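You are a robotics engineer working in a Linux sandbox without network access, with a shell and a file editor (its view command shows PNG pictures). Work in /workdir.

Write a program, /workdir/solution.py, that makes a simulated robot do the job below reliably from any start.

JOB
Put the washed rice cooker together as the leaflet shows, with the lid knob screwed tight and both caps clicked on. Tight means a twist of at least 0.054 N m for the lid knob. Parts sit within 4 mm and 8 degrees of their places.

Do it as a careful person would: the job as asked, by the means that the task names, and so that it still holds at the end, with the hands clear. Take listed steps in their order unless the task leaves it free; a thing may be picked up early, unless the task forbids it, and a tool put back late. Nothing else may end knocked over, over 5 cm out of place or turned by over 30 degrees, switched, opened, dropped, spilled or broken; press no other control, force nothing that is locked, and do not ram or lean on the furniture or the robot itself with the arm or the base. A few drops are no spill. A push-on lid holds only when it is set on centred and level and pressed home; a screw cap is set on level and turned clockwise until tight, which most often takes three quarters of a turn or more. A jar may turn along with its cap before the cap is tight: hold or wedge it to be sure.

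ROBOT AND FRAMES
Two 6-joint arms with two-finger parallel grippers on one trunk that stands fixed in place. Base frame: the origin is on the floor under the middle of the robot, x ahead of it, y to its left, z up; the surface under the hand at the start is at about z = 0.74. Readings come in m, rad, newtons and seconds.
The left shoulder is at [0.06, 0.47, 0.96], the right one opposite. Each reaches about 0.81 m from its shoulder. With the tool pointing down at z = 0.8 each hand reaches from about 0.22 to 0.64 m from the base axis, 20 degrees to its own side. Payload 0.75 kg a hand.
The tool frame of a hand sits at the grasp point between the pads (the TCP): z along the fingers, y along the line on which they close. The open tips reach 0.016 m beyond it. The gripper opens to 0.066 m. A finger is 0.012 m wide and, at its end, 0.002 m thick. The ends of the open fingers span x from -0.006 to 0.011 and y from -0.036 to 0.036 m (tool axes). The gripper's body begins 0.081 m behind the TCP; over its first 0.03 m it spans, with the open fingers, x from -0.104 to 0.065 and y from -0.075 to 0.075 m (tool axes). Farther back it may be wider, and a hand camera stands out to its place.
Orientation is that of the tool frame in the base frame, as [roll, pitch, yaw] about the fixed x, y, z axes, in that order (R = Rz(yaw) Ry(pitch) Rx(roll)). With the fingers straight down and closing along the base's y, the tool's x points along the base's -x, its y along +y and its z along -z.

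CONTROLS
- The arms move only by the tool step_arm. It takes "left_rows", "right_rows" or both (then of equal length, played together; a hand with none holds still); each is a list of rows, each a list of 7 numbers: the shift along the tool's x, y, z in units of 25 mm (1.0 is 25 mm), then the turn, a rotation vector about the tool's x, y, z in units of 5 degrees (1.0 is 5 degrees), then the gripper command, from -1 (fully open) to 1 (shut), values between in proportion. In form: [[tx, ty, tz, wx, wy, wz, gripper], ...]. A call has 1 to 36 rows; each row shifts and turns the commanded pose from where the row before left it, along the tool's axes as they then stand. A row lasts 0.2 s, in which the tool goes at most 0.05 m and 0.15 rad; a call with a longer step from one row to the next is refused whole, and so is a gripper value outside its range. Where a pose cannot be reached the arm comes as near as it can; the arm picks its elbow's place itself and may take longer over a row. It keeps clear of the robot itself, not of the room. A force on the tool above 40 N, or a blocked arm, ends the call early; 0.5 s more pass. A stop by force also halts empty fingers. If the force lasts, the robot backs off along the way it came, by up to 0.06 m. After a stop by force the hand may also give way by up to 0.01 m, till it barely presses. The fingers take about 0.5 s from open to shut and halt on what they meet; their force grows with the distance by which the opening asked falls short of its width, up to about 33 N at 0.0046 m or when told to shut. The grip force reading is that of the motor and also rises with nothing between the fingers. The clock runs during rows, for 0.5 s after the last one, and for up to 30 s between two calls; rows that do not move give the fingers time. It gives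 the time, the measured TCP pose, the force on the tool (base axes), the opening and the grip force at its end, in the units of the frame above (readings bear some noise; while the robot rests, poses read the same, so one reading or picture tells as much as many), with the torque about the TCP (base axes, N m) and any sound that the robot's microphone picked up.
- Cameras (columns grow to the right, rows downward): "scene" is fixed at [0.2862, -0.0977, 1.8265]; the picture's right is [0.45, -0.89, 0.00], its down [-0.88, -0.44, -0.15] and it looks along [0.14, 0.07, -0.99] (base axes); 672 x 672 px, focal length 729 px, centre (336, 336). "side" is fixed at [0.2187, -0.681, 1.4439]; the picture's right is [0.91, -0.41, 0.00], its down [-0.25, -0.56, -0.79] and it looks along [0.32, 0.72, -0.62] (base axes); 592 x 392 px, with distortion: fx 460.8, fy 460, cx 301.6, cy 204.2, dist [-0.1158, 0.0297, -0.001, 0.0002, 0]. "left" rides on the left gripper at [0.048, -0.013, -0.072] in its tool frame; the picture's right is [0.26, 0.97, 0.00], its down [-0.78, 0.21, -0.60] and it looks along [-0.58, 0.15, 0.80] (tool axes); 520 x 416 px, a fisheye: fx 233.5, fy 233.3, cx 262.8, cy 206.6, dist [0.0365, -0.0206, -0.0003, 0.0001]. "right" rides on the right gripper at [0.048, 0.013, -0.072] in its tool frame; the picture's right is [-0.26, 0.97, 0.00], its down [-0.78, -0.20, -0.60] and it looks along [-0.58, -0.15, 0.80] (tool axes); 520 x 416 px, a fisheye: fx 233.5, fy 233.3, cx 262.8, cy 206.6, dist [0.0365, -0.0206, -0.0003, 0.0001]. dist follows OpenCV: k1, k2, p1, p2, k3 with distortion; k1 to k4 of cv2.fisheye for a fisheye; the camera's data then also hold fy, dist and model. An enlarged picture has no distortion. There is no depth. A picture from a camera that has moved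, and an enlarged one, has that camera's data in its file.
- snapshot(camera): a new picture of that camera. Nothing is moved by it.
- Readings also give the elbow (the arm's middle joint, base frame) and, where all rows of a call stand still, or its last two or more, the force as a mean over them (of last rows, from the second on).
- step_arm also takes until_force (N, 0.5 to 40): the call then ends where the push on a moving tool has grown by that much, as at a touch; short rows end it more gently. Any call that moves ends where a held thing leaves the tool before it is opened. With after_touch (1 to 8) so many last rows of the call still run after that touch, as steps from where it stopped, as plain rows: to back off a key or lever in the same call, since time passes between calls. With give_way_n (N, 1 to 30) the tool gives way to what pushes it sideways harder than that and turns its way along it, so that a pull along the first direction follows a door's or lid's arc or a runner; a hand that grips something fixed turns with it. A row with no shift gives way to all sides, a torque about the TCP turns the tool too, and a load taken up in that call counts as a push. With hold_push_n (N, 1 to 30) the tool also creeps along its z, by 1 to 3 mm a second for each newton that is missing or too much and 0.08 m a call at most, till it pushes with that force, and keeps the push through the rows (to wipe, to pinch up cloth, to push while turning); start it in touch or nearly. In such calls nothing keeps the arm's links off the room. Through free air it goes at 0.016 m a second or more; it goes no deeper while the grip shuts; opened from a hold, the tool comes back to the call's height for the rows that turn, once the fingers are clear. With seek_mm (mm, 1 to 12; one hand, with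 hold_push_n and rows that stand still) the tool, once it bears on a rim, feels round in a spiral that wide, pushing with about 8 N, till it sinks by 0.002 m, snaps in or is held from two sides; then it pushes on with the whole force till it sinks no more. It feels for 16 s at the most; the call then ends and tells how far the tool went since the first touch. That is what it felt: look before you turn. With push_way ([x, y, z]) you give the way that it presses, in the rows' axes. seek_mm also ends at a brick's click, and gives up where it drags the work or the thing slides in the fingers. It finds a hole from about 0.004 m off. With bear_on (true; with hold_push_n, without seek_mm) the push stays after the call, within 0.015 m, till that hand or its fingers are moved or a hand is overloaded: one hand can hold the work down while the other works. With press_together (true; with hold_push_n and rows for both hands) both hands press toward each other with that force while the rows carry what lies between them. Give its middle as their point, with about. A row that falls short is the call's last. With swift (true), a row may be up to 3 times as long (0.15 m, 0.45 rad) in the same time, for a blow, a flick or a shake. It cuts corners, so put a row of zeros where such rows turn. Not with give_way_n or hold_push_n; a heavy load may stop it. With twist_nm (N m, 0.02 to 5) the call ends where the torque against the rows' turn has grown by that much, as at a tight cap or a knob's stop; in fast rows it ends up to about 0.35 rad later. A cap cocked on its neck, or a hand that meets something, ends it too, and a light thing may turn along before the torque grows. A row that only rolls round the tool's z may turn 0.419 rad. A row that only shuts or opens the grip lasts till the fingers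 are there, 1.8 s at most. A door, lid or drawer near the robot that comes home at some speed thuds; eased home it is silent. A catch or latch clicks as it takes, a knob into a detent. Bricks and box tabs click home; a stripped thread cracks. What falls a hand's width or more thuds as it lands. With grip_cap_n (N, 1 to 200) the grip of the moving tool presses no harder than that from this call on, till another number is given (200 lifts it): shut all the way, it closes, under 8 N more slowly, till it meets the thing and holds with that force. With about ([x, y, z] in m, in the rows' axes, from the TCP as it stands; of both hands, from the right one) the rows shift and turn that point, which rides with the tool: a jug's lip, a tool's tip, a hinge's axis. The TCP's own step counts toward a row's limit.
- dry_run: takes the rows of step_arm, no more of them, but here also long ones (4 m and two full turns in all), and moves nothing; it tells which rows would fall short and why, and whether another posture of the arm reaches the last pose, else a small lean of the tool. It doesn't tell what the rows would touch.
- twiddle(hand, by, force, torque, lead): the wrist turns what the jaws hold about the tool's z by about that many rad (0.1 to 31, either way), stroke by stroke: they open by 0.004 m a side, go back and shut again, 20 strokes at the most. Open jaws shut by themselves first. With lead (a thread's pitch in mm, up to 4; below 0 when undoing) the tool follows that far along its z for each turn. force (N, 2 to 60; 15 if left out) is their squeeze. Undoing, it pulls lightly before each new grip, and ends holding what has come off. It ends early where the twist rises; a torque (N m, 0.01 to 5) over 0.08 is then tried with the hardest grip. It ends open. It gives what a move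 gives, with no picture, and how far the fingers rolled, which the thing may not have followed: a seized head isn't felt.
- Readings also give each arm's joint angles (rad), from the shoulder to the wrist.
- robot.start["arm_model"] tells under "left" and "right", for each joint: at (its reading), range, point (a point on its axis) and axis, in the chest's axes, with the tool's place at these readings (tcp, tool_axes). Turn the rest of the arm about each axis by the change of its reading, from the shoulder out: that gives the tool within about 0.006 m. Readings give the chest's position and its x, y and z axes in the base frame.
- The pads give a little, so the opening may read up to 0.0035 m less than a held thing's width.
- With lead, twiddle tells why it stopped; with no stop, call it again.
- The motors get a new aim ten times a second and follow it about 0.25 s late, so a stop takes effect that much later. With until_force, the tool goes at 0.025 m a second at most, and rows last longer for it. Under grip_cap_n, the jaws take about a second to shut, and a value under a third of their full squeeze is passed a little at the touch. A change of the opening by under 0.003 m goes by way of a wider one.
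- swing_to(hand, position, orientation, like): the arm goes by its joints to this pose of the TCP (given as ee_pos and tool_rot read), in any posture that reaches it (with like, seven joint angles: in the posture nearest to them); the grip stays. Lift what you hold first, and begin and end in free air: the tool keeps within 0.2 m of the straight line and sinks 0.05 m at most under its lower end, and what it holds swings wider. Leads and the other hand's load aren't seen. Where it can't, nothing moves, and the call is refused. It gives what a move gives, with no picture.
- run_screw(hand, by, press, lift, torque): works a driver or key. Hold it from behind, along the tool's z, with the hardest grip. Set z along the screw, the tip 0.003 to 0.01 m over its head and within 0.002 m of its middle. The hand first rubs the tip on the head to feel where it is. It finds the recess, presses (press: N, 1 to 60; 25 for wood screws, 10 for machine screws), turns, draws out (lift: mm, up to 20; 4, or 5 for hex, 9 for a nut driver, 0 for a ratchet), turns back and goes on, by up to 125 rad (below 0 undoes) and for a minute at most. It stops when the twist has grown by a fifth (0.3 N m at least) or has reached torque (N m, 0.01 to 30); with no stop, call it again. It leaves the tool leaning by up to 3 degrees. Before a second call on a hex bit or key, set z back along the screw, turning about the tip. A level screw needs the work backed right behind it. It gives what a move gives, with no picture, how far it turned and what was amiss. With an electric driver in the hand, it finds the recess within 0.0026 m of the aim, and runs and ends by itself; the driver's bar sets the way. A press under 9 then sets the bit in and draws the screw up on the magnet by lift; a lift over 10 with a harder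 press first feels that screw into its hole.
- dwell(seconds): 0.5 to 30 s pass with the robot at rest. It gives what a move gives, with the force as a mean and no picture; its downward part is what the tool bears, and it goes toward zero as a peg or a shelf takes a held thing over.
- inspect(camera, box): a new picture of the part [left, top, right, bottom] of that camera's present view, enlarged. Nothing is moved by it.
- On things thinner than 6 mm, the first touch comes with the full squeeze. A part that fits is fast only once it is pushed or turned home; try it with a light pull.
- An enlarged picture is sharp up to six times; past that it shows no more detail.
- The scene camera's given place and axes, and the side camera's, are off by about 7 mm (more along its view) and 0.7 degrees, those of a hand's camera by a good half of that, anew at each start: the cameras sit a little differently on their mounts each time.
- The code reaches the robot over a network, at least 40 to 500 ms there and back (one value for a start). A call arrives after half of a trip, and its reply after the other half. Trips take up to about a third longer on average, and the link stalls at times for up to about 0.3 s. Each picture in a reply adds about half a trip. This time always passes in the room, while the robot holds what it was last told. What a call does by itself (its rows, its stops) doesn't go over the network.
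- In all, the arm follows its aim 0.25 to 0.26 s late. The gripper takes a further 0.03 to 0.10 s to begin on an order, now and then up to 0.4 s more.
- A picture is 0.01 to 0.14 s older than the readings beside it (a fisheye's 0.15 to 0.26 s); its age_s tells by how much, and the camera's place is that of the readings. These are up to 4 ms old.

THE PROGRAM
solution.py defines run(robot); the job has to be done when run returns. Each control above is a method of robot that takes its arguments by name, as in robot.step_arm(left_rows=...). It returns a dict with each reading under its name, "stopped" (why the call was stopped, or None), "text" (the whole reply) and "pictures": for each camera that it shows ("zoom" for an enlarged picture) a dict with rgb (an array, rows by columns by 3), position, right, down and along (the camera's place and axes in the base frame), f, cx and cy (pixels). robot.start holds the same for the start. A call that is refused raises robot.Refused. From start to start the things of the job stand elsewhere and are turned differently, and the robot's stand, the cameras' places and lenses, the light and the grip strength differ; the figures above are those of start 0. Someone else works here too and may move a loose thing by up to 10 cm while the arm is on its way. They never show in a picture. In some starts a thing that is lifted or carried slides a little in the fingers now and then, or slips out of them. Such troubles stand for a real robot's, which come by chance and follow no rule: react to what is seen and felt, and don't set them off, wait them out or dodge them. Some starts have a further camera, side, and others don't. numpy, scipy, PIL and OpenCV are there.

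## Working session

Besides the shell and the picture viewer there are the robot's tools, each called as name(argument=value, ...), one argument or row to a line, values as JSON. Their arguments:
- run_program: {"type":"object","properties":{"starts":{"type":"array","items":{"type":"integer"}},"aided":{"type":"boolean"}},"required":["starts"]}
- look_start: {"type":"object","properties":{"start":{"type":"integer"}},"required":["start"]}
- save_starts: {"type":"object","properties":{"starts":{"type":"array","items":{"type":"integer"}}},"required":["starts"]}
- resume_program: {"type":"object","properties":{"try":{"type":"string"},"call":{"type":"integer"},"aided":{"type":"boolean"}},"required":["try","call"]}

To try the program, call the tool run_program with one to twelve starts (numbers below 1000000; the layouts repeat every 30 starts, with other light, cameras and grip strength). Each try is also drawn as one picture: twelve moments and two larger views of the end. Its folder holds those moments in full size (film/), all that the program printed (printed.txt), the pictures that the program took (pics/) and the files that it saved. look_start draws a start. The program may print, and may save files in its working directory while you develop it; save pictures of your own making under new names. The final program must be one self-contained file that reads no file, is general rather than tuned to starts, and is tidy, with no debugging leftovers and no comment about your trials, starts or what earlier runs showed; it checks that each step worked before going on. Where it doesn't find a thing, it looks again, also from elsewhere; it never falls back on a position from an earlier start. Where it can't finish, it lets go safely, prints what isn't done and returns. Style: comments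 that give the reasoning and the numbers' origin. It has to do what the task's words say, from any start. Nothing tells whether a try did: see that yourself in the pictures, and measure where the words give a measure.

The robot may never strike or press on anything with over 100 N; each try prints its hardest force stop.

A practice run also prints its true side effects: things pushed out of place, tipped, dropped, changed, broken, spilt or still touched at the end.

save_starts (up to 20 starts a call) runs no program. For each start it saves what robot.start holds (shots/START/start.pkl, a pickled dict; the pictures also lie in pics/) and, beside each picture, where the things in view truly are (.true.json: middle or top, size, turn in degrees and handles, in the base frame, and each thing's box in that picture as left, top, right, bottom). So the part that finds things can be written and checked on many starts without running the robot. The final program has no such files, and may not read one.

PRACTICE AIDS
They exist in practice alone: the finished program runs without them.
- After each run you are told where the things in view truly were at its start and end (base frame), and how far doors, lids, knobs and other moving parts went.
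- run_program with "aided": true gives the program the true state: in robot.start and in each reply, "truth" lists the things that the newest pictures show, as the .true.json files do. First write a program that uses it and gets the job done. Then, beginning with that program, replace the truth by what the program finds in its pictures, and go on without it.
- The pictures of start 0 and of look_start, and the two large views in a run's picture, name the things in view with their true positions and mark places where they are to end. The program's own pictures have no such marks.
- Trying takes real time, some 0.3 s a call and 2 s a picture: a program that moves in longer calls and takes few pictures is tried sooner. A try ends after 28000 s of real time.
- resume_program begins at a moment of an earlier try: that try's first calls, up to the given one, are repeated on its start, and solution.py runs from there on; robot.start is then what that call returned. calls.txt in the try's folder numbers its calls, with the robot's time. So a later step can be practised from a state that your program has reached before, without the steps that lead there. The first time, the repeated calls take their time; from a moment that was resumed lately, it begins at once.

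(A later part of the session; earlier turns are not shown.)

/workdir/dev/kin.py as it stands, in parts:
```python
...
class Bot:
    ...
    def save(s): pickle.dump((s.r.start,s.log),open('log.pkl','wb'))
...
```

run_program(
  starts=[340,341,342,343,344,345,346,347,348,349],
)

```text
start 340: the program ran to its end; ended at 1065 s after 683 calls; force stops 0; side effects: none; picture: runs/057_start340/film.png
truly, at the start (base frame, m): inner pot middle [0.536, 0.229, 0.789], turned -90.0 degrees; steam basket middle [0.369, 0.229, 0.768], turned -90.0 degrees; cooker lid middle [0.549, -0.23, 0.769], turned -123.0 degrees; drip cup middle [0.343, 0.122, 0.769], turned -66.0 degrees; paddle holder middle [0.394, -0.198, 0.771], turned 65.0 degrees; rice paddle middle [0.356, -0.272, 0.824], turned -90.0 degrees; lid knob middle [0.3, -0.194, 0.761], turned 27.0 degrees; vent cap middle [0.297, -0.009, 0.757], turned -50.0 degrees; switch cap middle [0.289, 0.066, 0.757], turned 165.0 degrees; rice cooker middle [0.501, 0.015, 0.802], turned -90.0 degrees; walnut board middle [0.451, 0.004, 0.761], turned -90.0 degrees; tamari flask middle [0.316, -0.405, 0.756], turned -87.0 degrees; mirin flask middle [0.391, -0.405, 0.756], turned -94.0 degrees; green teacup middle [0.674, 0.139, 0.773], turned -90.0 degrees; white cruet middle [0.666, 0.219, 0.778], turned -50.0 degrees
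truly, at the end (base frame, m): inner pot middle [0.514, 0.003, 0.834], turned 148.0 degrees; steam basket middle [0.515, 0.004, 0.867], turned -92.0 degrees; cooker lid middle [0.516, 0.004, 0.889], turned -91.0 degrees; drip cup middle [0.517, 0.105, 0.819], turned -91.0 degrees; paddle holder middle [0.513, -0.093, 0.821], turned -92.0 degrees; rice paddle middle [0.514, -0.098, 0.876], turned -92.0 degrees; lid knob middle [0.516, 0.004, 0.908], turned 115.0 degrees; vent cap middle [0.554, 0.003, 0.9], turned -96.0 degrees; switch cap middle [0.419, 0.005, 0.801], turned -91.0 degrees; tamari flask middle [0.316, -0.405, 0.756], turned -87.0 degrees; mirin flask middle [0.391, -0.405, 0.756], turned -94.0 degrees; dinner tray middle [0.394, 0.484, 0.749], turned -90.0 degrees; brown carton left bottom flap middle [0.336, -0.575, 0.748], turned to 0.0 degrees (shut 90.0, open 0.0); starch packet middle [0.471, -0.403, 0.758], turned -85.0 degrees; brown carton left wall middle [0.416, -0.575, 0.748], turned to 2.0 degrees (shut 90.0, open 0.0); brown carton front bottom flap middle [0.332, -0.605, 0.742], turned to 0.0 degrees (shut 90.0, open 0.0)
truly, parts that move: brown carton left bottom flap turns from 90 (shut) to 0 (open) degrees: 0 at the start, 0 to 0 on the way, 0 at the end; brown carton front bottom flap turns from 90 (shut) to 0 (open) degrees: 0 at the start, 0 to 0 on the way, 0 at the end; brown carton left wall turns from 90 (shut) to 0 (open) degrees: 2 at the start, 2 to 2 on the way, 2 at the end
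The rice cooker is put together.

start 341: the program ran to its end; ended at 1292 s after 813 calls; force stops 0; side effects: none; picture: runs/057_start341/film.png
truly, at the start (base frame, m): inner pot middle [0.586, 0.279, 0.789], turned -90.0 degrees; steam basket middle [0.419, 0.279, 0.768], turned -90.0 degrees; cooker lid middle [0.539, -0.171, 0.769], turned 26.0 degrees; drip cup middle [0.419, -0.032, 0.769], turned -7.0 degrees; paddle holder middle [0.369, -0.281, 0.764], turned 93.0 degrees; rice paddle middle [0.406, -0.222, 0.824], turned -90.0 degrees; lid knob middle [0.361, -0.181, 0.761], turned 59.0 degrees; vent cap middle [0.306, -0.108, 0.747], turned 150.0 degrees; switch cap middle [0.319, 0.058, 0.747], turned 126.0 degrees; walnut board middle [0.501, 0.054, 0.761], turned -90.0 degrees; rice cooker middle [0.551, 0.065, 0.802], turned -90.0 degrees; tamari flask middle [0.366, -0.355, 0.756], turned -87.0 degrees; mirin flask middle [0.441, -0.355, 0.756], turned -94.0 degrees
truly, at the end (base frame, m): inner pot middle [0.568, 0.054, 0.834], turned 160.0 degrees; steam basket middle [0.567, 0.053, 0.867], turned -95.0 degrees; cooker lid middle [0.566, 0.053, 0.889], turned -90.0 degrees; drip cup middle [0.567, 0.156, 0.819], turned -90.0 degrees; paddle holder middle [0.566, -0.043, 0.821], turned -90.0 degrees; rice paddle middle [0.565, -0.048, 0.876], turned 89.0 degrees; lid knob middle [0.566, 0.053, 0.908], turned 134.0 degrees; vent cap middle [0.604, 0.053, 0.9], turned 89.0 degrees; switch cap middle [0.469, 0.054, 0.801], turned -92.0 degrees; tamari flask middle [0.366, -0.355, 0.756], turned -87.0 degrees; brown carton left bottom flap middle [0.386, -0.525, 0.748], turned to 0.0 degrees (shut 90.0,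 open 0.0); brown carton front bottom flap middle [0.382, -0.555, 0.742], turned to 0.0 degrees (shut 90.0, open 0.0); dinner tray middle [0.444, 0.534, 0.749], turned -90.0 degrees; mirin flask middle [0.441, -0.355, 0.756], turned -94.0 degrees; brown carton left wall middle [0.466, -0.525, 0.748], turned to 2.0 degrees (shut 90.0, open 0.0); brown carton middle [0.466, -0.555, 0.742], turned -90.0 degrees
truly, parts that move: brown carton left bottom flap turns from 90 (shut) to 0 (open) degrees: 0 at the start, 0 to 0 on the way, 0 at the end; brown carton front bottom flap turns from 90 (shut) to 0 (open) degrees: 0 at the start, 0 to 0 on the way, 0 at the end; brown carton left wall turns from 90 (shut) to 0 (open) degrees: 2 at the start, 2 to 2 on the way, 2 at the end
steam basket: stopped in row 7 (left hand): the held thing left the tool; the commanded pose is now the measured one.
The rice cooker is put together.

start 342: the program ran to its end; ended at 1099 s after 868 calls; force stops 0; side effects: none; picture: runs/057_start342/film.png
truly, at the start (base frame, m): inner pot middle [0.536, 0.229, 0.789], turned -90.0 degrees; steam basket middle [0.369, 0.229, 0.768], turned -90.0 degrees; cooker lid middle [0.513, -0.223, 0.769], turned -171.0 degrees; drip cup middle [0.288, 0.076, 0.769], turned -74.0 degrees; paddle holder middle [0.318, -0.178, 0.771], turned -102.0 degrees; rice paddle middle [0.356, -0.272, 0.824], turned -90.0 degrees; lid knob middle [0.273, 0.02, 0.756], turned -42.0 degrees; vent cap middle [0.308, -0.103, 0.757], turned 102.0 degrees; switch cap middle [0.342, 0.134, 0.757], turned -166.0 degrees; rice cooker middle [0.501, 0.015, 0.802], turned -90.0 degrees; walnut board middle [0.451, 0.004, 0.761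], turned -90.0 degrees; mirin flask middle [0.391, -0.405, 0.756], turned -94.0 degrees; tamari flask middle [0.316, -0.405, 0.756], turned -87.0 degrees; starch packet middle [0.471, -0.403, 0.758], turned -85.0 degrees; sesame tin middle [0.556, -0.36, 0.759], turned -82.0 degrees; ginger tin middle [0.561, -0.44, 0.76], turned -102.0 degrees
truly, at the end (base frame, m): inner pot middle [0.52, 0.01, 0.866], turned -10.0 degrees; steam basket middle [0.37, 0.229, 0.768], turned -90.0 degrees; cooker lid middle [0.514, -0.223, 0.769], turned -171.0 degrees; drip cup middle [0.512, 0.106, 0.819], turned -86.0 degrees; paddle holder middle [0.529, -0.091, 0.821], turned -85.0 degrees; rice paddle middle [0.532, -0.096, 0.876], turned -85.0 degrees; lid knob middle [0.273, 0.02, 0.756], turned -41.0 degrees; vent cap middle [0.309, -0.103, 0.757], turned 102.0 degrees; switch cap middle [0.424, -0.002, 0.801], turned -86.0 degrees; tamari flask middle [0.316, -0.405, 0.756], turned -87.0 degrees; mirin flask middle [0.391, -0.405, 0.756], turned -94.0 degrees; dinner tray middle [0.394, 0.484, 0.749], turned -90.0 degrees; brown carton left bottom flap middle [0.336, -0.575, 0.748], turned to 0.0 degrees (shut 90.0, open 0.0); starch packet middle [0.471, -0.403, 0.758], turned -85.0 degrees; brown carton left wall middle [0.416, -0.575, 0.748], turned to 2.0 degrees (shut 90.0, open 0.0); brown carton front bottom flap middle [0.332, -0.605, 0.742], turned to 0.0 degrees (shut 90.0, open 0.0)
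truly, parts that move: brown carton left bottom flap turns from 90 (shut) to 0 (open) degrees: 0 at the start, 0 to 0 on the way, 0 at the end; brown carton left wall turns from 90 (shut) to 0 (open) degrees: 2 at the start, 2 to 2 on the way, 2 at the end; brown carton front bottom flap turns from 90 (shut) to 0 (open) degrees: 0 at the start, 0 to 0 on the way, 0 at the end
inner pot: the fingers do not hold it.
inner pot: the inner pot is not where it should be.
inner pot: the inner pot is not where it should be.
inner pot: something is in the way.
inner pot: the inner pot is not where it should be.
inner pot: the inner pot is not where it should be.
inner pot: the fingers do not hold it.
inner pot: the inner pot is not where it should be.
inner pot: the inner pot is nowhere to be seen.
inner pot: the inner pot is nowhere to be seen.
inner pot: the inner pot is not where it should be.
inner pot: the inner pot is nowhere to be seen.
inner pot: the inner pot is nowhere to be seen.
inner pot: the inner pot is nowhere to be seen.
Not done: inner pot, steam basket, lid, lid knob, vent cap.

start 343: the program ran to its end; ended at 1241 s after 746 calls; force stops 0; side effects: none; picture: runs/057_start343/film.png
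truly, at the start (base frame, m): inner pot middle [0.571, 0.265, 0.789], turned -2.0 degrees; steam basket middle [0.419, 0.279, 0.768], turned -90.0 degrees; cooker lid middle [0.669, -0.147, 0.769], turned -77.0 degrees; drip cup middle [0.314, 0.215, 0.759], turned 10.0 degrees; paddle holder middle [0.352, -0.069, 0.771], turned 82.0 degrees; rice paddle middle [0.406, -0.222, 0.824], turned -90.0 degrees; lid knob middle [0.314, -0.14, 0.751], turned -6.0 degrees; vent cap middle [0.319, 0.019, 0.747], turned 54.0 degrees; switch cap middle [0.399, -0.188, 0.757], turned -30.0 degrees; tamari flask middle [0.366, -0.355, 0.756], turned -87.0 degrees; mirin flask middle [0.441, -0.355, 0.756], turned -94.0 degrees; walnut board middle [0.501, 0.054, 0.761], turned -90.0 degrees; rice cooker middle [0.551, 0.065, 0.802], turned -90.0 degrees; starch packet middle [0.521, -0.353, 0.758], turned -85.0 degrees; sesame tin middle [0.606, -0.31, 0.759], turned -82.0 degrees
truly, at the end (base frame, m): inner pot middle [0.569, 0.052, 0.834], turned 26.0 degrees; steam basket middle [0.569, 0.053, 0.867], turned -69.0 degrees; cooker lid middle [0.568, 0.053, 0.889], turned -88.0 degrees; drip cup middle [0.568, 0.154, 0.819], turned -90.0 degrees; paddle holder middle [0.567, -0.043, 0.821], turned -91.0 degrees; rice paddle middle [0.566, -0.049, 0.876], turned -92.0 degrees; lid knob middle [0.568, 0.053, 0.908], turned -18.0 degrees; vent cap middle [0.606, 0.055, 0.9], turned -62.0 degrees; switch cap middle [0.47, 0.054, 0.801], turned -91.0 degrees; tamari flask middle [0.366, -0.355, 0.756], turned -87.0 degrees; brown carton left bottom flap middle [0.386, -0.525, 0.748], turned to 0.0 degrees (shut 90.0, open 0.0); brown carton front bottom flap middle [0.382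, -0.555, 0.742], turned to 0.0 degrees (shut 90.0, open 0.0); dinner tray middle [0.444, 0.534, 0.749], turned -90.0 degrees; mirin flask middle [0.441, -0.355, 0.756], turned -94.0 degrees; brown carton left wall middle [0.466, -0.525, 0.748], turned to 2.0 degrees (shut 90.0, open 0.0); brown carton middle [0.466, -0.555, 0.742], turned -90.0 degrees
truly, parts that move: brown carton left bottom flap turns from 90 (shut) to 0 (open) degrees: 0 at the start, 0 to 0 on the way, 0 at the end; brown carton front bottom flap turns from 90 (shut) to 0 (open) degrees: 0 at the start, 0 to 0 on the way, 0 at the end; brown carton left wall turns from 90 (shut) to 0 (open) degrees: 2 at the start, 2 to 2 on the way, 2 at the end
The rice cooker is put together.

start 344: the program ran to its end; ended at 1257 s after 774 calls; force stops 0; side effects: none; picture: runs/057_start344/film.png
truly, at the start (base frame, m): inner pot middle [0.586, 0.279, 0.789], turned -90.0 degrees; steam basket middle [0.367, 0.299, 0.768], turned -80.0 degrees; cooker lid middle [0.653, -0.146, 0.769], turned 81.0 degrees; drip cup middle [0.408, 0.076, 0.769], turned -89.0 degrees; paddle holder middle [0.384, -0.104, 0.771], turned 50.0 degrees; rice paddle middle [0.406, -0.222, 0.824], turned -90.0 degrees; lid knob middle [0.328, 0.046, 0.758], turned 31.0 degrees; vent cap middle [0.492, -0.172, 0.757], turned -65.0 degrees; switch cap middle [0.322, -0.097, 0.747], turned -61.0 degrees; walnut board middle [0.501, 0.054, 0.761], turned -90.0 degrees; rice cooker middle [0.551, 0.065, 0.802], turned -90.0 degrees; tamari flask middle [0.366, -0.355, 0.756], turned -87.0 degrees; mirin flask middle [0.441, -0.355, 0.756], turned -94.0 degrees; starch packet middle [0.521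, -0.353, 0.758], turned -85.0 degrees; sesame tin middle [0.606, -0.31, 0.759], turned -82.0 degrees
truly, at the end (base frame, m): inner pot middle [0.569, 0.054, 0.834], turned 145.0 degrees; steam basket middle [0.567, 0.055, 0.867], turned -59.0 degrees; cooker lid middle [0.567, 0.053, 0.889], turned -90.0 degrees; drip cup middle [0.566, 0.155, 0.819], turned -90.0 degrees; paddle holder middle [0.566, -0.043, 0.821], turned -92.0 degrees; rice paddle middle [0.566, -0.047, 0.876], turned 88.0 degrees; lid knob middle [0.567, 0.053, 0.908], turned 148.0 degrees; vent cap middle [0.605, 0.053, 0.9], turned -20.0 degrees; switch cap middle [0.469, 0.054, 0.801], turned 90.0 degrees; tamari flask middle [0.366, -0.355, 0.756], turned -87.0 degrees; brown carton left bottom flap middle [0.386, -0.525, 0.748], turned to 0.0 degrees (shut 90.0, open 0.0); brown carton front bottom flap middle [0.382, -0.555, 0.742], turned to 0.0 degrees (shut 90.0, open 0.0); dinner tray middle [0.444, 0.534, 0.749], turned -90.0 degrees; mirin flask middle [0.441, -0.355, 0.756], turned -94.0 degrees; brown carton left wall middle [0.466, -0.525, 0.748], turned to 2.0 degrees (shut 90.0, open 0.0); brown carton middle [0.466, -0.555, 0.742], turned -90.0 degrees
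truly, parts that move: brown carton left bottom flap turns from 90 (shut) to 0 (open) degrees: 0 at the start, 0 to 0 on the way, 0 at the end; brown carton front bottom flap turns from 90 (shut) to 0 (open) degrees: 0 at the start, 0 to 0 on the way, 0 at the end; brown carton left wall turns from 90 (shut) to 0 (open) degrees: 2 at the start, 2 to 2 on the way, 2 at the end
inner pot: the inner pot is not where it should be.
The rice cooker is put together.

start 345: the program ran to its end; ended at 1240 s after 747 calls; force stops 0; side effects: none; picture: runs/057_start345/film.png
truly, at the start (base frame, m): inner pot middle [0.586, 0.279, 0.789], turned -90.0 degrees; steam basket middle [0.419, 0.279, 0.768], turned -90.0 degrees; cooker lid middle [0.64, -0.151, 0.769], turned -84.0 degrees; drip cup middle [0.386, -0.06, 0.769], turned 88.0 degrees; paddle holder middle [0.318, -0.188, 0.761], turned -7.0 degrees; rice paddle middle [0.406, -0.222, 0.824], turned -90.0 degrees; lid knob middle [0.313, 0.106, 0.751], turned 162.0 degrees; vent cap middle [0.439, -0.153, 0.757], turned 2.0 degrees; switch cap middle [0.403, 0.156, 0.757], turned -155.0 degrees; tamari flask middle [0.366, -0.355, 0.756], turned -87.0 degrees; mirin flask middle [0.441, -0.355, 0.756], turned -94.0 degrees; walnut board middle [0.501, 0.054, 0.761], turned -90.0 degrees; rice cooker middle [0.551, 0.065, 0.802], turned -90.0 degrees; starch packet middle [0.521, -0.353, 0.758], turned -85.0 degrees; sesame tin middle [0.606, -0.31, 0.759], turned -82.0 degrees
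truly, at the end (base frame, m): inner pot middle [0.568, 0.052, 0.834], turned -137.0 degrees; steam basket middle [0.568, 0.055, 0.867], turned -75.0 degrees; cooker lid middle [0.567, 0.054, 0.889], turned -92.0 degrees; drip cup middle [0.567, 0.155, 0.819], turned 90.0 degrees; paddle holder middle [0.567, -0.043, 0.821], turned -91.0 degrees; rice paddle middle [0.568, -0.048, 0.876], turned 89.0 degrees; lid knob middle [0.567, 0.054, 0.908], turned 86.0 degrees; vent cap middle [0.605, 0.053, 0.9], turned 165.0 degrees; switch cap middle [0.469, 0.054, 0.801], turned -89.0 degrees; tamari flask middle [0.366, -0.355, 0.756], turned -87.0 degrees; brown carton left bottom flap middle [0.386, -0.525, 0.748], turned to 0.0 degrees (shut 90.0, open 0.0); brown carton front bottom flap middle [0.382, -0.555, 0.742], turned to 0.0 degrees (shut 90.0, open 0.0); dinner tray middle [0.444, 0.534, 0.749], turned -90.0 degrees; mirin flask middle [0.441, -0.355, 0.756], turned -94.0 degrees; brown carton left wall middle [0.466, -0.525, 0.748], turned to 2.0 degrees (shut 90.0, open 0.0); brown carton middle [0.466, -0.555, 0.742], turned -90.0 degrees
truly, parts that move: brown carton left bottom flap turns from 90 (shut) to 0 (open) degrees: 0 at the start, 0 to 0 on the way, 0 at the end; brown carton front bottom flap turns from 90 (shut) to 0 (open) degrees: 0 at the start, 0 to 0 on the way, 0 at the end; brown carton left wall turns from 90 (shut) to 0 (open) degrees: 2 at the start, 2 to 2 on the way, 2 at the end
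The rice cooker is put together.

start 346: the program ran to its end; ended at 1731 s after 1032 calls; force stops 0; side effects: none; picture: runs/057_start346/film.png
truly, at the start (base frame, m): inner pot middle [0.586, 0.279, 0.789], turned -90.0 degrees; steam basket middle [0.384, 0.286, 0.768], turned 114.0 degrees; cooker lid middle [0.586, -0.176, 0.769], turned -90.0 degrees; drip cup middle [0.556, -0.071, 0.769], turned -90.0 degrees; paddle holder middle [0.395, -0.021, 0.771], turned 114.0 degrees; rice paddle middle [0.406, -0.222, 0.824], turned -90.0 degrees; lid knob middle [0.366, -0.083, 0.761], turned 96.0 degrees; vent cap middle [0.323, -0.173, 0.747], turned 57.0 degrees; switch cap middle [0.328, 0.103, 0.754], turned 133.0 degrees; tamari flask middle [0.366, -0.355, 0.756], turned -87.0 degrees; walnut board middle [0.501, 0.054, 0.761], turned -90.0 degrees; rice cooker middle [0.551, 0.065, 0.802], turned -90.0 degrees; mirin flask middle [0.441, -0.355, 0.756], turned -94.0 degrees
truly, at the end (base frame, m): inner pot middle [0.569, 0.052, 0.834], turned 146.0 degrees; steam basket middle [0.567, 0.053, 0.867], turned 145.0 degrees; cooker lid middle [0.566, 0.054, 0.889], turned -94.0 degrees; drip cup middle [0.566, 0.155, 0.819], turned -90.0 degrees; paddle holder middle [0.566, -0.043, 0.821], turned -91.0 degrees; rice paddle middle [0.565, -0.048, 0.876], turned 90.0 degrees; lid knob middle [0.566, 0.054, 0.908], turned 139.0 degrees; vent cap middle [0.604, 0.051, 0.9], turned 6.0 degrees; switch cap middle [0.469, 0.054, 0.801], turned -90.0 degrees; tamari flask middle [0.366, -0.355, 0.756], turned -87.0 degrees; brown carton left bottom flap middle [0.386, -0.525, 0.748], turned to 0.0 degrees (shut 90.0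, open 0.0); brown carton front bottom flap middle [0.382, -0.555, 0.742], turned to 0.0 degrees (shut 90.0, open 0.0); dinner tray middle [0.444, 0.534, 0.749], turned -90.0 degrees; mirin flask middle [0.441, -0.355, 0.756], turned -94.0 degrees; brown carton left wall middle [0.466, -0.525, 0.748], turned to 2.0 degrees (shut 90.0, open 0.0); brown carton middle [0.466, -0.555, 0.742], turned -90.0 degrees
truly, parts that move: brown carton left bottom flap turns from 90 (shut) to 0 (open) degrees: 0 at the start, 0 to 0 on the way, 0 at the end; brown carton front bottom flap turns from 90 (shut) to 0 (open) degrees: 0 at the start, 0 to 0 on the way, 0 at the end; brown carton left wall turns from 90 (shut) to 0 (open) degrees: 2 at the start, 2 to 2 on the way, 2 at the end; brown carton back bottom flap turns from 90 (shut) to 0 (open) degrees: 0 at the start, 0 to 0 on the way, 0 at the end; brown carton left top flap turns from 90 (shut) to 0 (open) degrees: 0 at the start, 0 to 0 on the way, 0 at the end
inner pot: the inner pot is not where it should be.
The rice cooker is put together.

start 347: the program ran to its end; ended at 1346 s after 810 calls; force stops 0; side effects: none; picture: runs/057_start347/film.png
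truly, at the start (base frame, m): inner pot middle [0.531, 0.204, 0.789], turned 85.0 degrees; steam basket middle [0.369, 0.229, 0.768], turned -90.0 degrees; cooker lid middle [0.605, -0.19, 0.769], turned -175.0 degrees; drip cup middle [0.358, 0.127, 0.769], turned 74.0 degrees; paddle holder middle [0.327, -0.149, 0.771], turned -95.0 degrees; rice paddle middle [0.356, -0.272, 0.824], turned -90.0 degrees; lid knob middle [0.424, -0.145, 0.761], turned -96.0 degrees; vent cap middle [0.266, -0.066, 0.747], turned 104.0 degrees; switch cap middle [0.296, 0.013, 0.757], turned -4.0 degrees; rice cooker middle [0.501, 0.015, 0.802], turned -90.0 degrees; walnut board middle [0.451, 0.004, 0.761], turned -90.0 degrees; tamari flask middle [0.316, -0.405, 0.756], turned -87.0 degrees; mirin flask middle [0.391, -0.405, 0.756], turned -94.0 degrees; starch packet middle [0.471, -0.403, 0.758], turned -85.0 degrees; sesame tin middle [0.556, -0.36, 0.759], turned -82.0 degrees; green teacup middle [0.674, 0.139, 0.773], turned -90.0 degrees
truly, at the end (base frame, m): inner pot middle [0.516, 0.003, 0.834], turned -23.0 degrees; steam basket middle [0.516, 0.003, 0.867], turned -94.0 degrees; cooker lid middle [0.516, 0.003, 0.889], turned -94.0 degrees; drip cup middle [0.518, 0.103, 0.819], turned 88.0 degrees; paddle holder middle [0.511, -0.094, 0.821], turned -93.0 degrees; rice paddle middle [0.513, -0.099, 0.876], turned -93.0 degrees; lid knob middle [0.516, 0.003, 0.908], turned -42.0 degrees; vent cap middle [0.554, 0.0, 0.9], turned 69.0 degrees; switch cap middle [0.418, 0.006, 0.801], turned 87.0 degrees; tamari flask middle [0.316, -0.405, 0.756], turned -87.0 degrees; mirin flask middle [0.391, -0.405, 0.756], turned -94.0 degrees; dinner tray middle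 [0.394, 0.484, 0.749], turned -90.0 degrees; brown carton left bottom flap middle [0.336, -0.575, 0.748], turned to 0.0 degrees (shut 90.0, open 0.0); starch packet middle [0.471, -0.403, 0.758], turned -85.0 degrees; brown carton front bottom flap middle [0.332, -0.605, 0.742], turned to 0.0 degrees (shut 90.0, open 0.0); brown carton left wall middle [0.416, -0.575, 0.748], turned to 2.0 degrees (shut 90.0, open 0.0)
truly, parts that move: brown carton left bottom flap turns from 90 (shut) to 0 (open) degrees: 0 at the start, 0 to 0 on the way, 0 at the end; brown carton left wall turns from 90 (shut) to 0 (open) degrees: 2 at the start, 2 to 2 on the way, 2 at the end; brown carton front bottom flap turns from 90 (shut) to 0 (open) degrees: 0 at the start, 0 to 0 on the way, 0 at the end
drip cup: the drip cup is not where it should be.
The rice cooker is put together.

start 348: the program ran to its end; ended at 1127 s after 696 calls; force stops 0; side effects: none; picture: runs/057_start348/film.png
truly, at the start (base frame, m): inner pot middle [0.536, 0.329, 0.789], turned -90.0 degrees; steam basket middle [0.369, 0.342, 0.768], turned 176.0 degrees; cooker lid middle [0.585, -0.077, 0.769], turned 92.0 degrees; drip cup middle [0.364, 0.035, 0.769], turned -165.0 degrees; paddle holder middle [0.438, -0.185, 0.771], turned 18.0 degrees; rice paddle middle [0.356, -0.172, 0.824], turned -90.0 degrees; lid knob middle [0.277, -0.097, 0.757], turned 134.0 degrees; vent cap middle [0.273, 0.215, 0.747], turned 91.0 degrees; switch cap middle [0.268, 0.169, 0.748], turned -114.0 degrees; tamari flask middle [0.316, -0.305, 0.756], turned -87.0 degrees; rice cooker middle [0.501, 0.115, 0.802], turned -90.0 degrees; mirin flask middle [0.391, -0.305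, 0.756], turned -94.0 degrees; walnut board middle [0.451, 0.104, 0.761], turned -90.0 degrees; starch packet middle [0.471, -0.303, 0.758], turned -85.0 degrees; sesame tin middle [0.556, -0.26, 0.759], turned -82.0 degrees; ginger tin middle [0.561, -0.34, 0.76], turned -102.0 degrees
truly, at the end (base frame, m): inner pot middle [0.517, 0.103, 0.834], turned -156.0 degrees; steam basket middle [0.517, 0.103, 0.867], turned -156.0 degrees; cooker lid middle [0.516, 0.103, 0.889], turned -90.0 degrees; drip cup middle [0.516, 0.205, 0.819], turned 90.0 degrees; paddle holder middle [0.517, 0.007, 0.821], turned -91.0 degrees; rice paddle middle [0.516, 0.002, 0.876], turned -91.0 degrees; lid knob middle [0.516, 0.103, 0.908], turned -118.0 degrees; vent cap middle [0.554, 0.103, 0.9], turned -89.0 degrees; switch cap middle [0.42, 0.104, 0.801], turned -88.0 degrees; brown carton left bottom flap middle [0.336, -0.475, 0.748], turned to 0.0 degrees (shut 90.0, open 0.0); brown carton front bottom flap middle [0.332, -0.505, 0.742], turned to 0.0 degrees (shut 90.0, open 0.0); brown carton left wall middle [0.416, -0.475, 0.748], turned to 2.0 degrees (shut 90.0, open 0.0); tamari flask middle [0.316, -0.305, 0.756], turned -87.0 degrees; dinner tray middle [0.394, 0.584, 0.749], turned -90.0 degrees; brown carton middle [0.416, -0.505, 0.742], turned -90.0 degrees; mirin flask middle [0.391, -0.305, 0.756], turned -94.0 degrees
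truly, parts that move: brown carton left bottom flap turns from 90 (shut) to 0 (open) degrees: 0 at the start, 0 to 0 on the way, 0 at the end; brown carton front bottom flap turns from 90 (shut) to 0 (open) degrees: 0 at the start, 0 to 0 on the way, 0 at the end; brown carton left wall turns from 90 (shut) to 0 (open) degrees: 2 at the start, 2 to 2 on the way, 2 at the end
The rice cooker is put together.

start 349: the program ran to its end; ended at 1959 s after 1146 calls; force stops 0; side effects: none; picture: runs/057_start349/film.png
truly, at the start (base frame, m): inner pot middle [0.636, 0.279, 0.789], turned -90.0 degrees; steam basket middle [0.469, 0.279, 0.768], turned -90.0 degrees; cooker lid middle [0.636, -0.176, 0.769], turned -90.0 degrees; drip cup middle [0.453, 0.166, 0.769], turned -168.0 degrees; paddle holder middle [0.531, -0.148, 0.771], turned 159.0 degrees; rice paddle middle [0.456, -0.222, 0.824], turned -90.0 degrees; lid knob middle [0.363, -0.112, 0.751], turned -158.0 degrees; vent cap middle [0.462, 0.099, 0.757], turned -2.0 degrees; switch cap middle [0.441, -0.075, 0.757], turned 64.0 degrees; tamari flask middle [0.416, -0.355, 0.756], turned -87.0 degrees; mirin flask middle [0.491, -0.355, 0.756], turned -94.0 degrees; starch packet middle [0.571, -0.353, 0.758], turned -85.0 degrees; sesame tin middle [0.656, -0.31, 0.759], turned -82.0 degrees; brown carton left bottom flap middle [0.436, -0.525, 0.748], turned to 0.0 degrees (shut 90.0, open 0.0); walnut board middle [0.551, 0.054, 0.761], turned -90.0 degrees; ginger tin middle [0.661, -0.39, 0.76], turned -102.0 degrees
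truly, at the end (base frame, m): inner pot middle [0.619, 0.053, 0.834], turned -110.0 degrees; steam basket middle [0.618, 0.055, 0.867], turned -57.0 degrees; cooker lid middle [0.618, 0.054, 0.889], turned -91.0 degrees; drip cup middle [0.618, 0.154, 0.819], turned -91.0 degrees; paddle holder middle [0.616, -0.043, 0.821], turned -95.0 degrees; rice paddle middle [0.616, -0.046, 0.876], turned -95.0 degrees; lid knob middle [0.618, 0.054, 0.908], turned -174.0 degrees; vent cap middle [0.656, 0.053, 0.901], turned -49.0 degrees; switch cap middle [0.52, 0.055, 0.801], turned 89.0 degrees; tamari flask middle [0.416, -0.355, 0.756], turned -87.0 degrees; brown carton left bottom flap middle [0.436, -0.525, 0.748], turned to 0.0 degrees (shut 90.0, open 0.0); brown carton front bottom flap middle [0.432, -0.555, 0.742], turned to 0.0 degrees (shut 90.0, open 0.0); dinner tray middle [0.494, 0.534, 0.749], turned -90.0 degrees; mirin flask middle [0.491, -0.355, 0.756], turned -94.0 degrees; brown carton left wall middle [0.516, -0.525, 0.748], turned to 2.0 degrees (shut 90.0, open 0.0); brown carton middle [0.516, -0.555, 0.742], turned -90.0 degrees
truly, parts that move: brown carton left bottom flap turns from 90 (shut) to 0 (open) degrees: 0 at the start, 0 to 0 on the way, 0 at the end; brown carton front bottom flap turns from 90 (shut) to 0 (open) degrees: 0 at the start, 0 to 0 on the way, 0 at the end; brown carton left wall turns from 90 (shut) to 0 (open) degrees: 2 at the start, 2 to 2 on the way, 2 at the end; brown carton left top flap turns from 90 (shut) to 0 (open) degrees: 0 at the start, 0 to 0 on the way, 0 at the end
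paddle holder: the paddle holder is not where it should be.
paddle holder: the paddle holder has turned too far in the fingers.
paddle holder: the paddle holder has turned too far in the fingers.
The rice cooker is put together.
```

View /workdir/runs/057_start342/film.png

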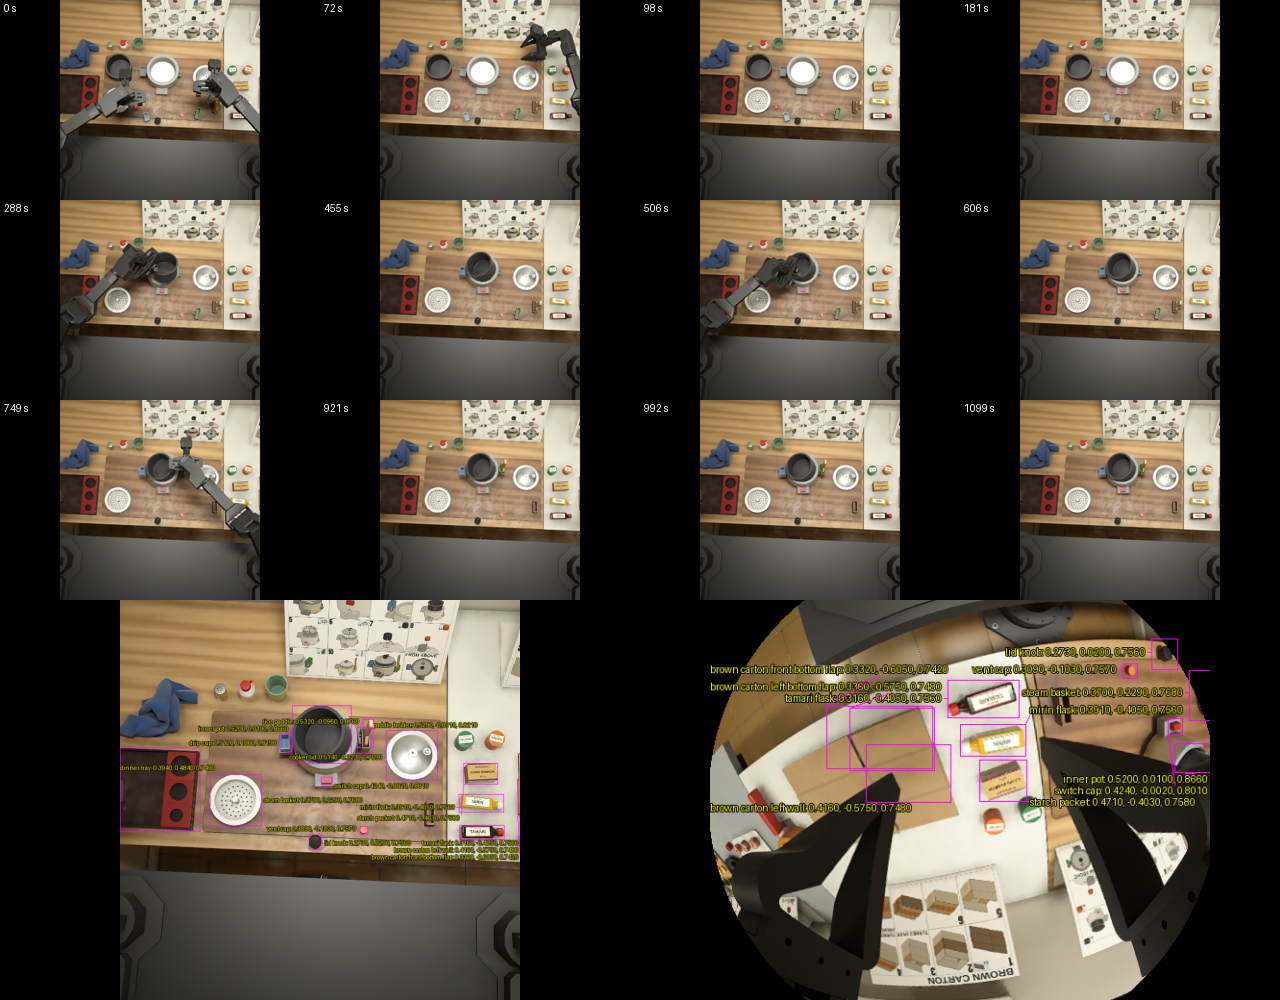

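```bash
cd /workdir/runs/057_start342 && ls; ls pics | wc -l; ls film; grep -n "inspect\|snapshot" calls.txt | cut -c1-150 | sed -n 40,130p
```

```text
calls.txt
film
film.png
pics
printed.txt
solution.py
1092
00_0s.png
01_72s.png
02_98s.png
03_181s.png
04_288s.png
05_455s.png
06_506s.png
07_606s.png
08_749s.png
09_921s.png
10_992s.png
11_1099s.png
58:58 106.7 s inspect
59:59 108.5 s snapshot
60:60 109.0 s inspect
62:62 114.4 s inspect
65:65 121.6 s inspect
67:67 124.8 s snapshot
68:68 125.3 s inspect
69:69 126.4 s inspect
70:70 127.1 s inspect
72:72 131.4 s inspect
88:88 157.7 s inspect
89:89 158.1 s snapshot
97:97 169.1 s inspect
98:98 169.5 s snapshot
101:101 174.8 s inspect
103:103 181.1 s inspect
115:115 206.6 s inspect
116:116 207.2 s inspect
118:118 211.3 s inspect
129:129 230.7 s inspect
130:130 231.1 s snapshot
140:140 245.5 s inspect
141:141 245.9 s snapshot
144:144 251.6 s inspect
146:146 256.0 s inspect
147:147 256.6 s inspect
149:149 260.4 s inspect
161:161 280.9 s inspect
162:162 281.3 s snapshot
197:197 336.9 s inspect
199:199 341.1 s inspect
200:200 341.8 s inspect
201:201 342.3 s snapshot
202:202 342.8 s inspect
203:203 343.3 s inspect
204:204 343.9 s inspect
205:205 344.5 s inspect
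206:206 345.0 s inspect
207:207 345.6 s inspect
208:208 346.3 s inspect
209:209 346.9 s inspect
211:211 350.7 s snapshot
212:212 351.1 s inspect
213:213 351.6 s inspect
214:214 352.1 s inspect
215:215 352.6 s inspect
216:216 353.1 s inspect
217:217 353.6 s inspect
218:218 354.1 s inspect
219:219 354.7 s inspect
222:222 363.6 s snapshot
223:223 364.0 s inspect
224:224 364.5 s inspect
225:225 365.0 s inspect
226:226 365.5 s inspect
227:227 366.0 s inspect
228:228 366.5 s inspect
229:229 367.1 s inspect
230:230 367.5 s inspect
233:233 376.6 s snapshot
234:234 377.1 s inspect
235:235 377.6 s inspect
236:236 378.1 s inspect
237:237 378.7 s inspect
238:238 379.1 s inspect
239:239 379.6 s inspect
240:240 380.0 s inspect
241:241 380.4 s inspect
244:244 388.2 s snapshot
245:245 388.7 s inspect
246:246 389.2 s inspect
247:247 389.7 s inspect
248:248 390.2 s inspect
249:249 390.7 s inspect
250:250 391.2 s inspect
251:251 391.8 s inspect
252:252 392.3 s inspect
255:255 401.5 s inspect
272:272 428.9 s inspect
273:273 429.5 s snapshot
274:274 430.1 s inspect
275:275 430.6 s inspect
276:276 431.2 s inspect
277:277 431.8 s inspect
278:278 432.3 s inspect
279:279 432.9 s inspect
280:280 433.4 s inspect
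281:281 434.0 s inspect
283:283 437.9 s snapshot
284:284 438.4 s inspect
287:287 446.7 s inspect
```

```bash
cd /workdir/runs/057_start342 && sed -n 149,200p calls.txt | cut -c1-220; ls pics | grep -E "^0?(16[12]|197|199|20[01]|27[23]|287)_"; cat printed.txt | head -30
```

```text
149 260.4 s inspect
150 262.8 s step_arm
151 264.4 s step_arm
152 265.7 s step_arm
153 267.1 s step_arm
154 268.4 s step_arm
155 269.9 s step_arm
156 271.3 s step_arm
157 273.6 s step_arm
158 277.9 s step_arm
159 279.3 s step_arm
160 280.6 s step_arm
161 280.9 s inspect
162 281.3 s snapshot
163 287.6 s step_arm
164 289.2 s step_arm
165 290.6 s step_arm
166 292.0 s step_arm
167 293.4 s step_arm
168 294.8 s step_arm
169 296.2 s step_arm
170 297.8 s step_arm
171 299.3 s step_arm
172 300.9 s step_arm
173 302.3 s step_arm
174 303.6 s step_arm
175 305.0 s step_arm
176 306.4 s step_arm
177 307.7 s step_arm
178 309.1 s step_arm
179 310.5 s step_arm
180 311.8 s step_arm
181 313.4 s step_arm
182 315.0 s step_arm
183 316.6 s step_arm
184 318.0 s step_arm
185 319.4 s step_arm
186 320.8 s step_arm
187 322.1 s step_arm
188 323.5 s step_arm
189 324.8 s step_arm
190 326.4 s step_arm
191 327.9 s step_arm
192 329.5 s step_arm
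193 331.1 s step_arm
194 332.7 s step_arm
195 334.1 s step_arm
196 336.6 s step_arm
197 336.9 s inspect
198 340.8 s step_arm
199 341.1 s inspect
200 341.8 s inspect
272_zoom.json
272_zoom.png
273_zoom.json
273_zoom.png
287_zoom.json
287_zoom.png
inner pot: the fingers do not hold it.
inner pot: the inner pot is not where it should be.
inner pot: the inner pot is not where it should be.
inner pot: something is in the way.
inner pot: the inner pot is not where it should be.
inner pot: the inner pot is not where it should be.
inner pot: the fingers do not hold it.
inner pot: the inner pot is not where it should be.
inner pot: the inner pot is nowhere to be seen.
inner pot: the inner pot is nowhere to be seen.
inner pot: the inner pot is not where it should be.
inner pot: the inner pot is nowhere to be seen.
inner pot: the inner pot is nowhere to be seen.
inner pot: the inner pot is nowhere to be seen.
Not done: inner pot, steam basket, lid, lid knob, vent cap.
```

```bash
cd /workdir/runs/057_start342 && ls pics | grep png | awk -F_ '{print $1"_"$2}' | tr '\n' ' ' | cut -c1-1500; echo; head -5 calls.txt; sed -n 255,420p calls.txt | awk '{printf "%s:%s:%s ",$1,$2,substr($4,1,4)}'
```

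```text
000_left.png 000_right.png 000_scene.png 000_side.png 004_scene.png 005_zoom.png 009_zoom.png 011_zoom.png 012_left.png 013_zoom.png 016_left.png 017_zoom.png 020_left.png 022_zoom.png 025_left.png 026_zoom.png 029_left.png 030_zoom.png 035_zoom.png 038_zoom.png 039_right.png 040_zoom.png 043_right.png 044_zoom.png 047_right.png 048_zoom.png 051_right.png 052_zoom.png 055_right.png 056_zoom.png 059_scene.png 060_zoom.png 061_scene.png 062_zoom.png 063_scene.png 064_zoom.png 065_scene.png 066_zoom.png 067_scene.png 068_zoom.png 069_scene.png 070_zoom.png 071_scene.png 072_zoom.png 073_scene.png 074_zoom.png 076_zoom.png 081_zoom.png 083_scene.png 084_zoom.png 085_zoom.png 086_zoom.png 088_zoom.png 108_zoom.png 109_left.png 118_zoom.png 119_left.png 122_zoom.png 125_zoom.png 139_zoom.png 140_zoom.png 142_zoom.png 155_zoom.png 156_left.png 167_zoom.png 168_left.png 171_zoom.png 174_zoom.png 175_zoom.png 177_zoom.png 190_zoom.png 191_left.png 229_zoom.png 232_zoom.png 233_zoom.png 234_scene.png 235_zoom.png 236_zoom.png 237_zoom.png 238_zoom.png 239_zoom.png 240_zoom.png 241_zoom.png 242_zoom.png 244_right.png 245_zoom.png 246_zoom.png 247_zoom.png 248_zoom.png 249_zoom.png 250_zoom.png 251_zoom.png 252_zoom.png 256_left.png 257_zoom.png 258_zoom.png 259_zoom.png 260_zoom.png 261_zoom.png 262_zoom.png 263_zoom.png 264_zoom.png 267_right.png 268_zoom.png 269_zoom.png 270_zoom.png 271_zoom.png 272_zoom.png 273_zoom.png 274_zoom.png 275_zoom.png 279_left.png 280_zoom.png 281_zoom.pn

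1 6.4 s step_arm
2 9.2 s step_arm
3 9.4 s snapshot
4 10.7 s inspect
5 16.2 s step_arm
255:401.5:insp 256:403.5:step 257:405.0:step 258:406.4:step 259:407.8:step 260:409.1:step 261:410.6:step 262:412.0:step 263:413.4:step 264:414.8:step 265:416.2:step 266:417.6:step 267:419.0:step 268:420.3:step 269:421.5:step 270:424.1:step 271:428.6:step 272:428.9:insp 273:429.5:snap 274:430.1:insp 275:430.6:insp 276:431.2:insp 277:431.8:insp 278:432.3:insp 279:432.9:insp 280:433.4:insp 281:434.0:insp 282:437.6:step 283:437.9:snap 284:438.4:insp 285:442.2:step 286:446.4:step 287:446.7:insp 288:448.4:step 289:451.0:step 290:455.1:step 291:455.4:insp 292:456.0:snap 293:456.4:insp 294:457.0:insp 295:457.6:insp 296:458.1:insp 297:458.8:insp 298:459.3:insp 299:459.9:insp 300:460.5:insp 301:464.1:step 302:464.3:snap 303:464.7:insp 304:465.3:insp 305:465.8:insp 306:466.4:insp 307:467.0:insp 308:467.6:insp 309:468.1:insp 310:468.7:insp 311:471.6:step 312:471.9:insp 313:473.6:step 314:476.2:step 315:479.9:step 316:480.2:insp 317:480.8:snap 318:481.3:insp 319:481.9:insp 320:482.5:insp 321:483.1:insp 322:483.7:insp 323:484.3:insp 324:484.9:insp 325:485.6:insp 326:489.1:step 327:489.4:snap 328:489.8:insp 329:490.4:insp 330:490.9:insp 331:491.4:insp 332:491.9:insp 333:492.5:insp 334:493.0:insp 335:493.6:insp 336:497.4:step 337:501.2:step 338:501.5:insp 339:503.5:step 340:505.3:step 341:506.4:step 342:509.0:step 343:512.6:step 344:512.9:insp 345:513.5:snap 346:514.0:insp 347:514.5:insp 348:515.1:insp 349:515.6:insp 350:516.2:insp 351:516.8:insp 352:517.3:insp 353:517.9:insp 354:521.4:step 355:521.6:snap 356:522.1:insp 357:522.6:insp 358:523.1:insp 359:523.6:insp 360:524.1:insp 361:524.6:insp 362:525.2:insp 363:525.8:insp 364:531.1:step 365:531.5:insp 366:533.1:step 367:535.7:step 368:539.7:step 369:540.0:insp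 370:540.6:snap 371:541.1:insp 372:541.6:insp 373:542.2:insp 374:542.8:insp 375:543.4:insp 376:544.0:insp 377:544.6:insp 378:545.1:insp 379:548.7:step 380:548.9:snap 381:549.4:insp 382:549.9:insp 383:550.4:insp 384:551.0:insp 385:551.5:insp 386:552.0:insp 387:552.5:insp 388:556.5:step 389:560.5:step 390:560.8:insp 391:562.3:step 392:564.9:step 393:569.0:step 394:569.3:insp 395:569.8:snap 396:570.3:insp 397:570.8:insp 398:571.4:insp 399:572.0:insp 400:572.5:insp 401:573.1:insp 402:573.6:insp 403:574.2:insp 404:577.8:step 405:578.0:snap 406:578.5:insp 407:579.0:insp 408:579.5:insp 409:580.1:insp 410:580.6:insp 411:581.2:insp 412:581.7:insp 413:582.4:insp 414:585.4:step 415:585.7:insp 416:587.7:step 417:589.3:step 418:590.7:step 419:592.0:step 420:593.4:step 
```

```bash
cd /workdir/runs/057_start342 && python3 - <<'E'
from PIL import Image
import glob
fs=['177_zoom','190_zoom','191_left','229_zoom','232_zoom','235_zoom']
import re
al=sorted(glob.glob('pics/*.png'),key=lambda f:int(f[5:].split('_')[0]))
names=[f[5:-4] for f in al]
i=names.index('279_left');print(names[i:i+45])
W=Image.new('RGB',(1500,1000))
for k,f in enumerate(fs):
    im=Image.open(f'pics/{f}.png');im.thumbnail((500,500));W.paste(im,(k%3*500,k//3*500))
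W.save('/workdir/v/a342.png')
E
```

```text
['279_left', '280_zoom', '281_zoom', '282_zoom', '283_zoom', '284_zoom', '285_zoom', '286_zoom', '287_zoom', '290_zoom', '309_zoom', '310_scene', '311_zoom', '312_zoom', '313_zoom', '314_zoom', '315_zoom', '316_zoom', '317_zoom', '318_zoom', '320_right', '321_zoom', '324_zoom', '329_zoom', '330_scene', '331_zoom', '332_zoom', '333_zoom', '334_zoom', '335_zoom', '336_zoom', '337_zoom', '338_zoom', '340_right', '341_zoom', '342_zoom', '343_zoom', '344_zoom', '345_zoom', '346_zoom', '347_zoom', '348_zoom', '350_zoom', '354_zoom', '356_scene']
```

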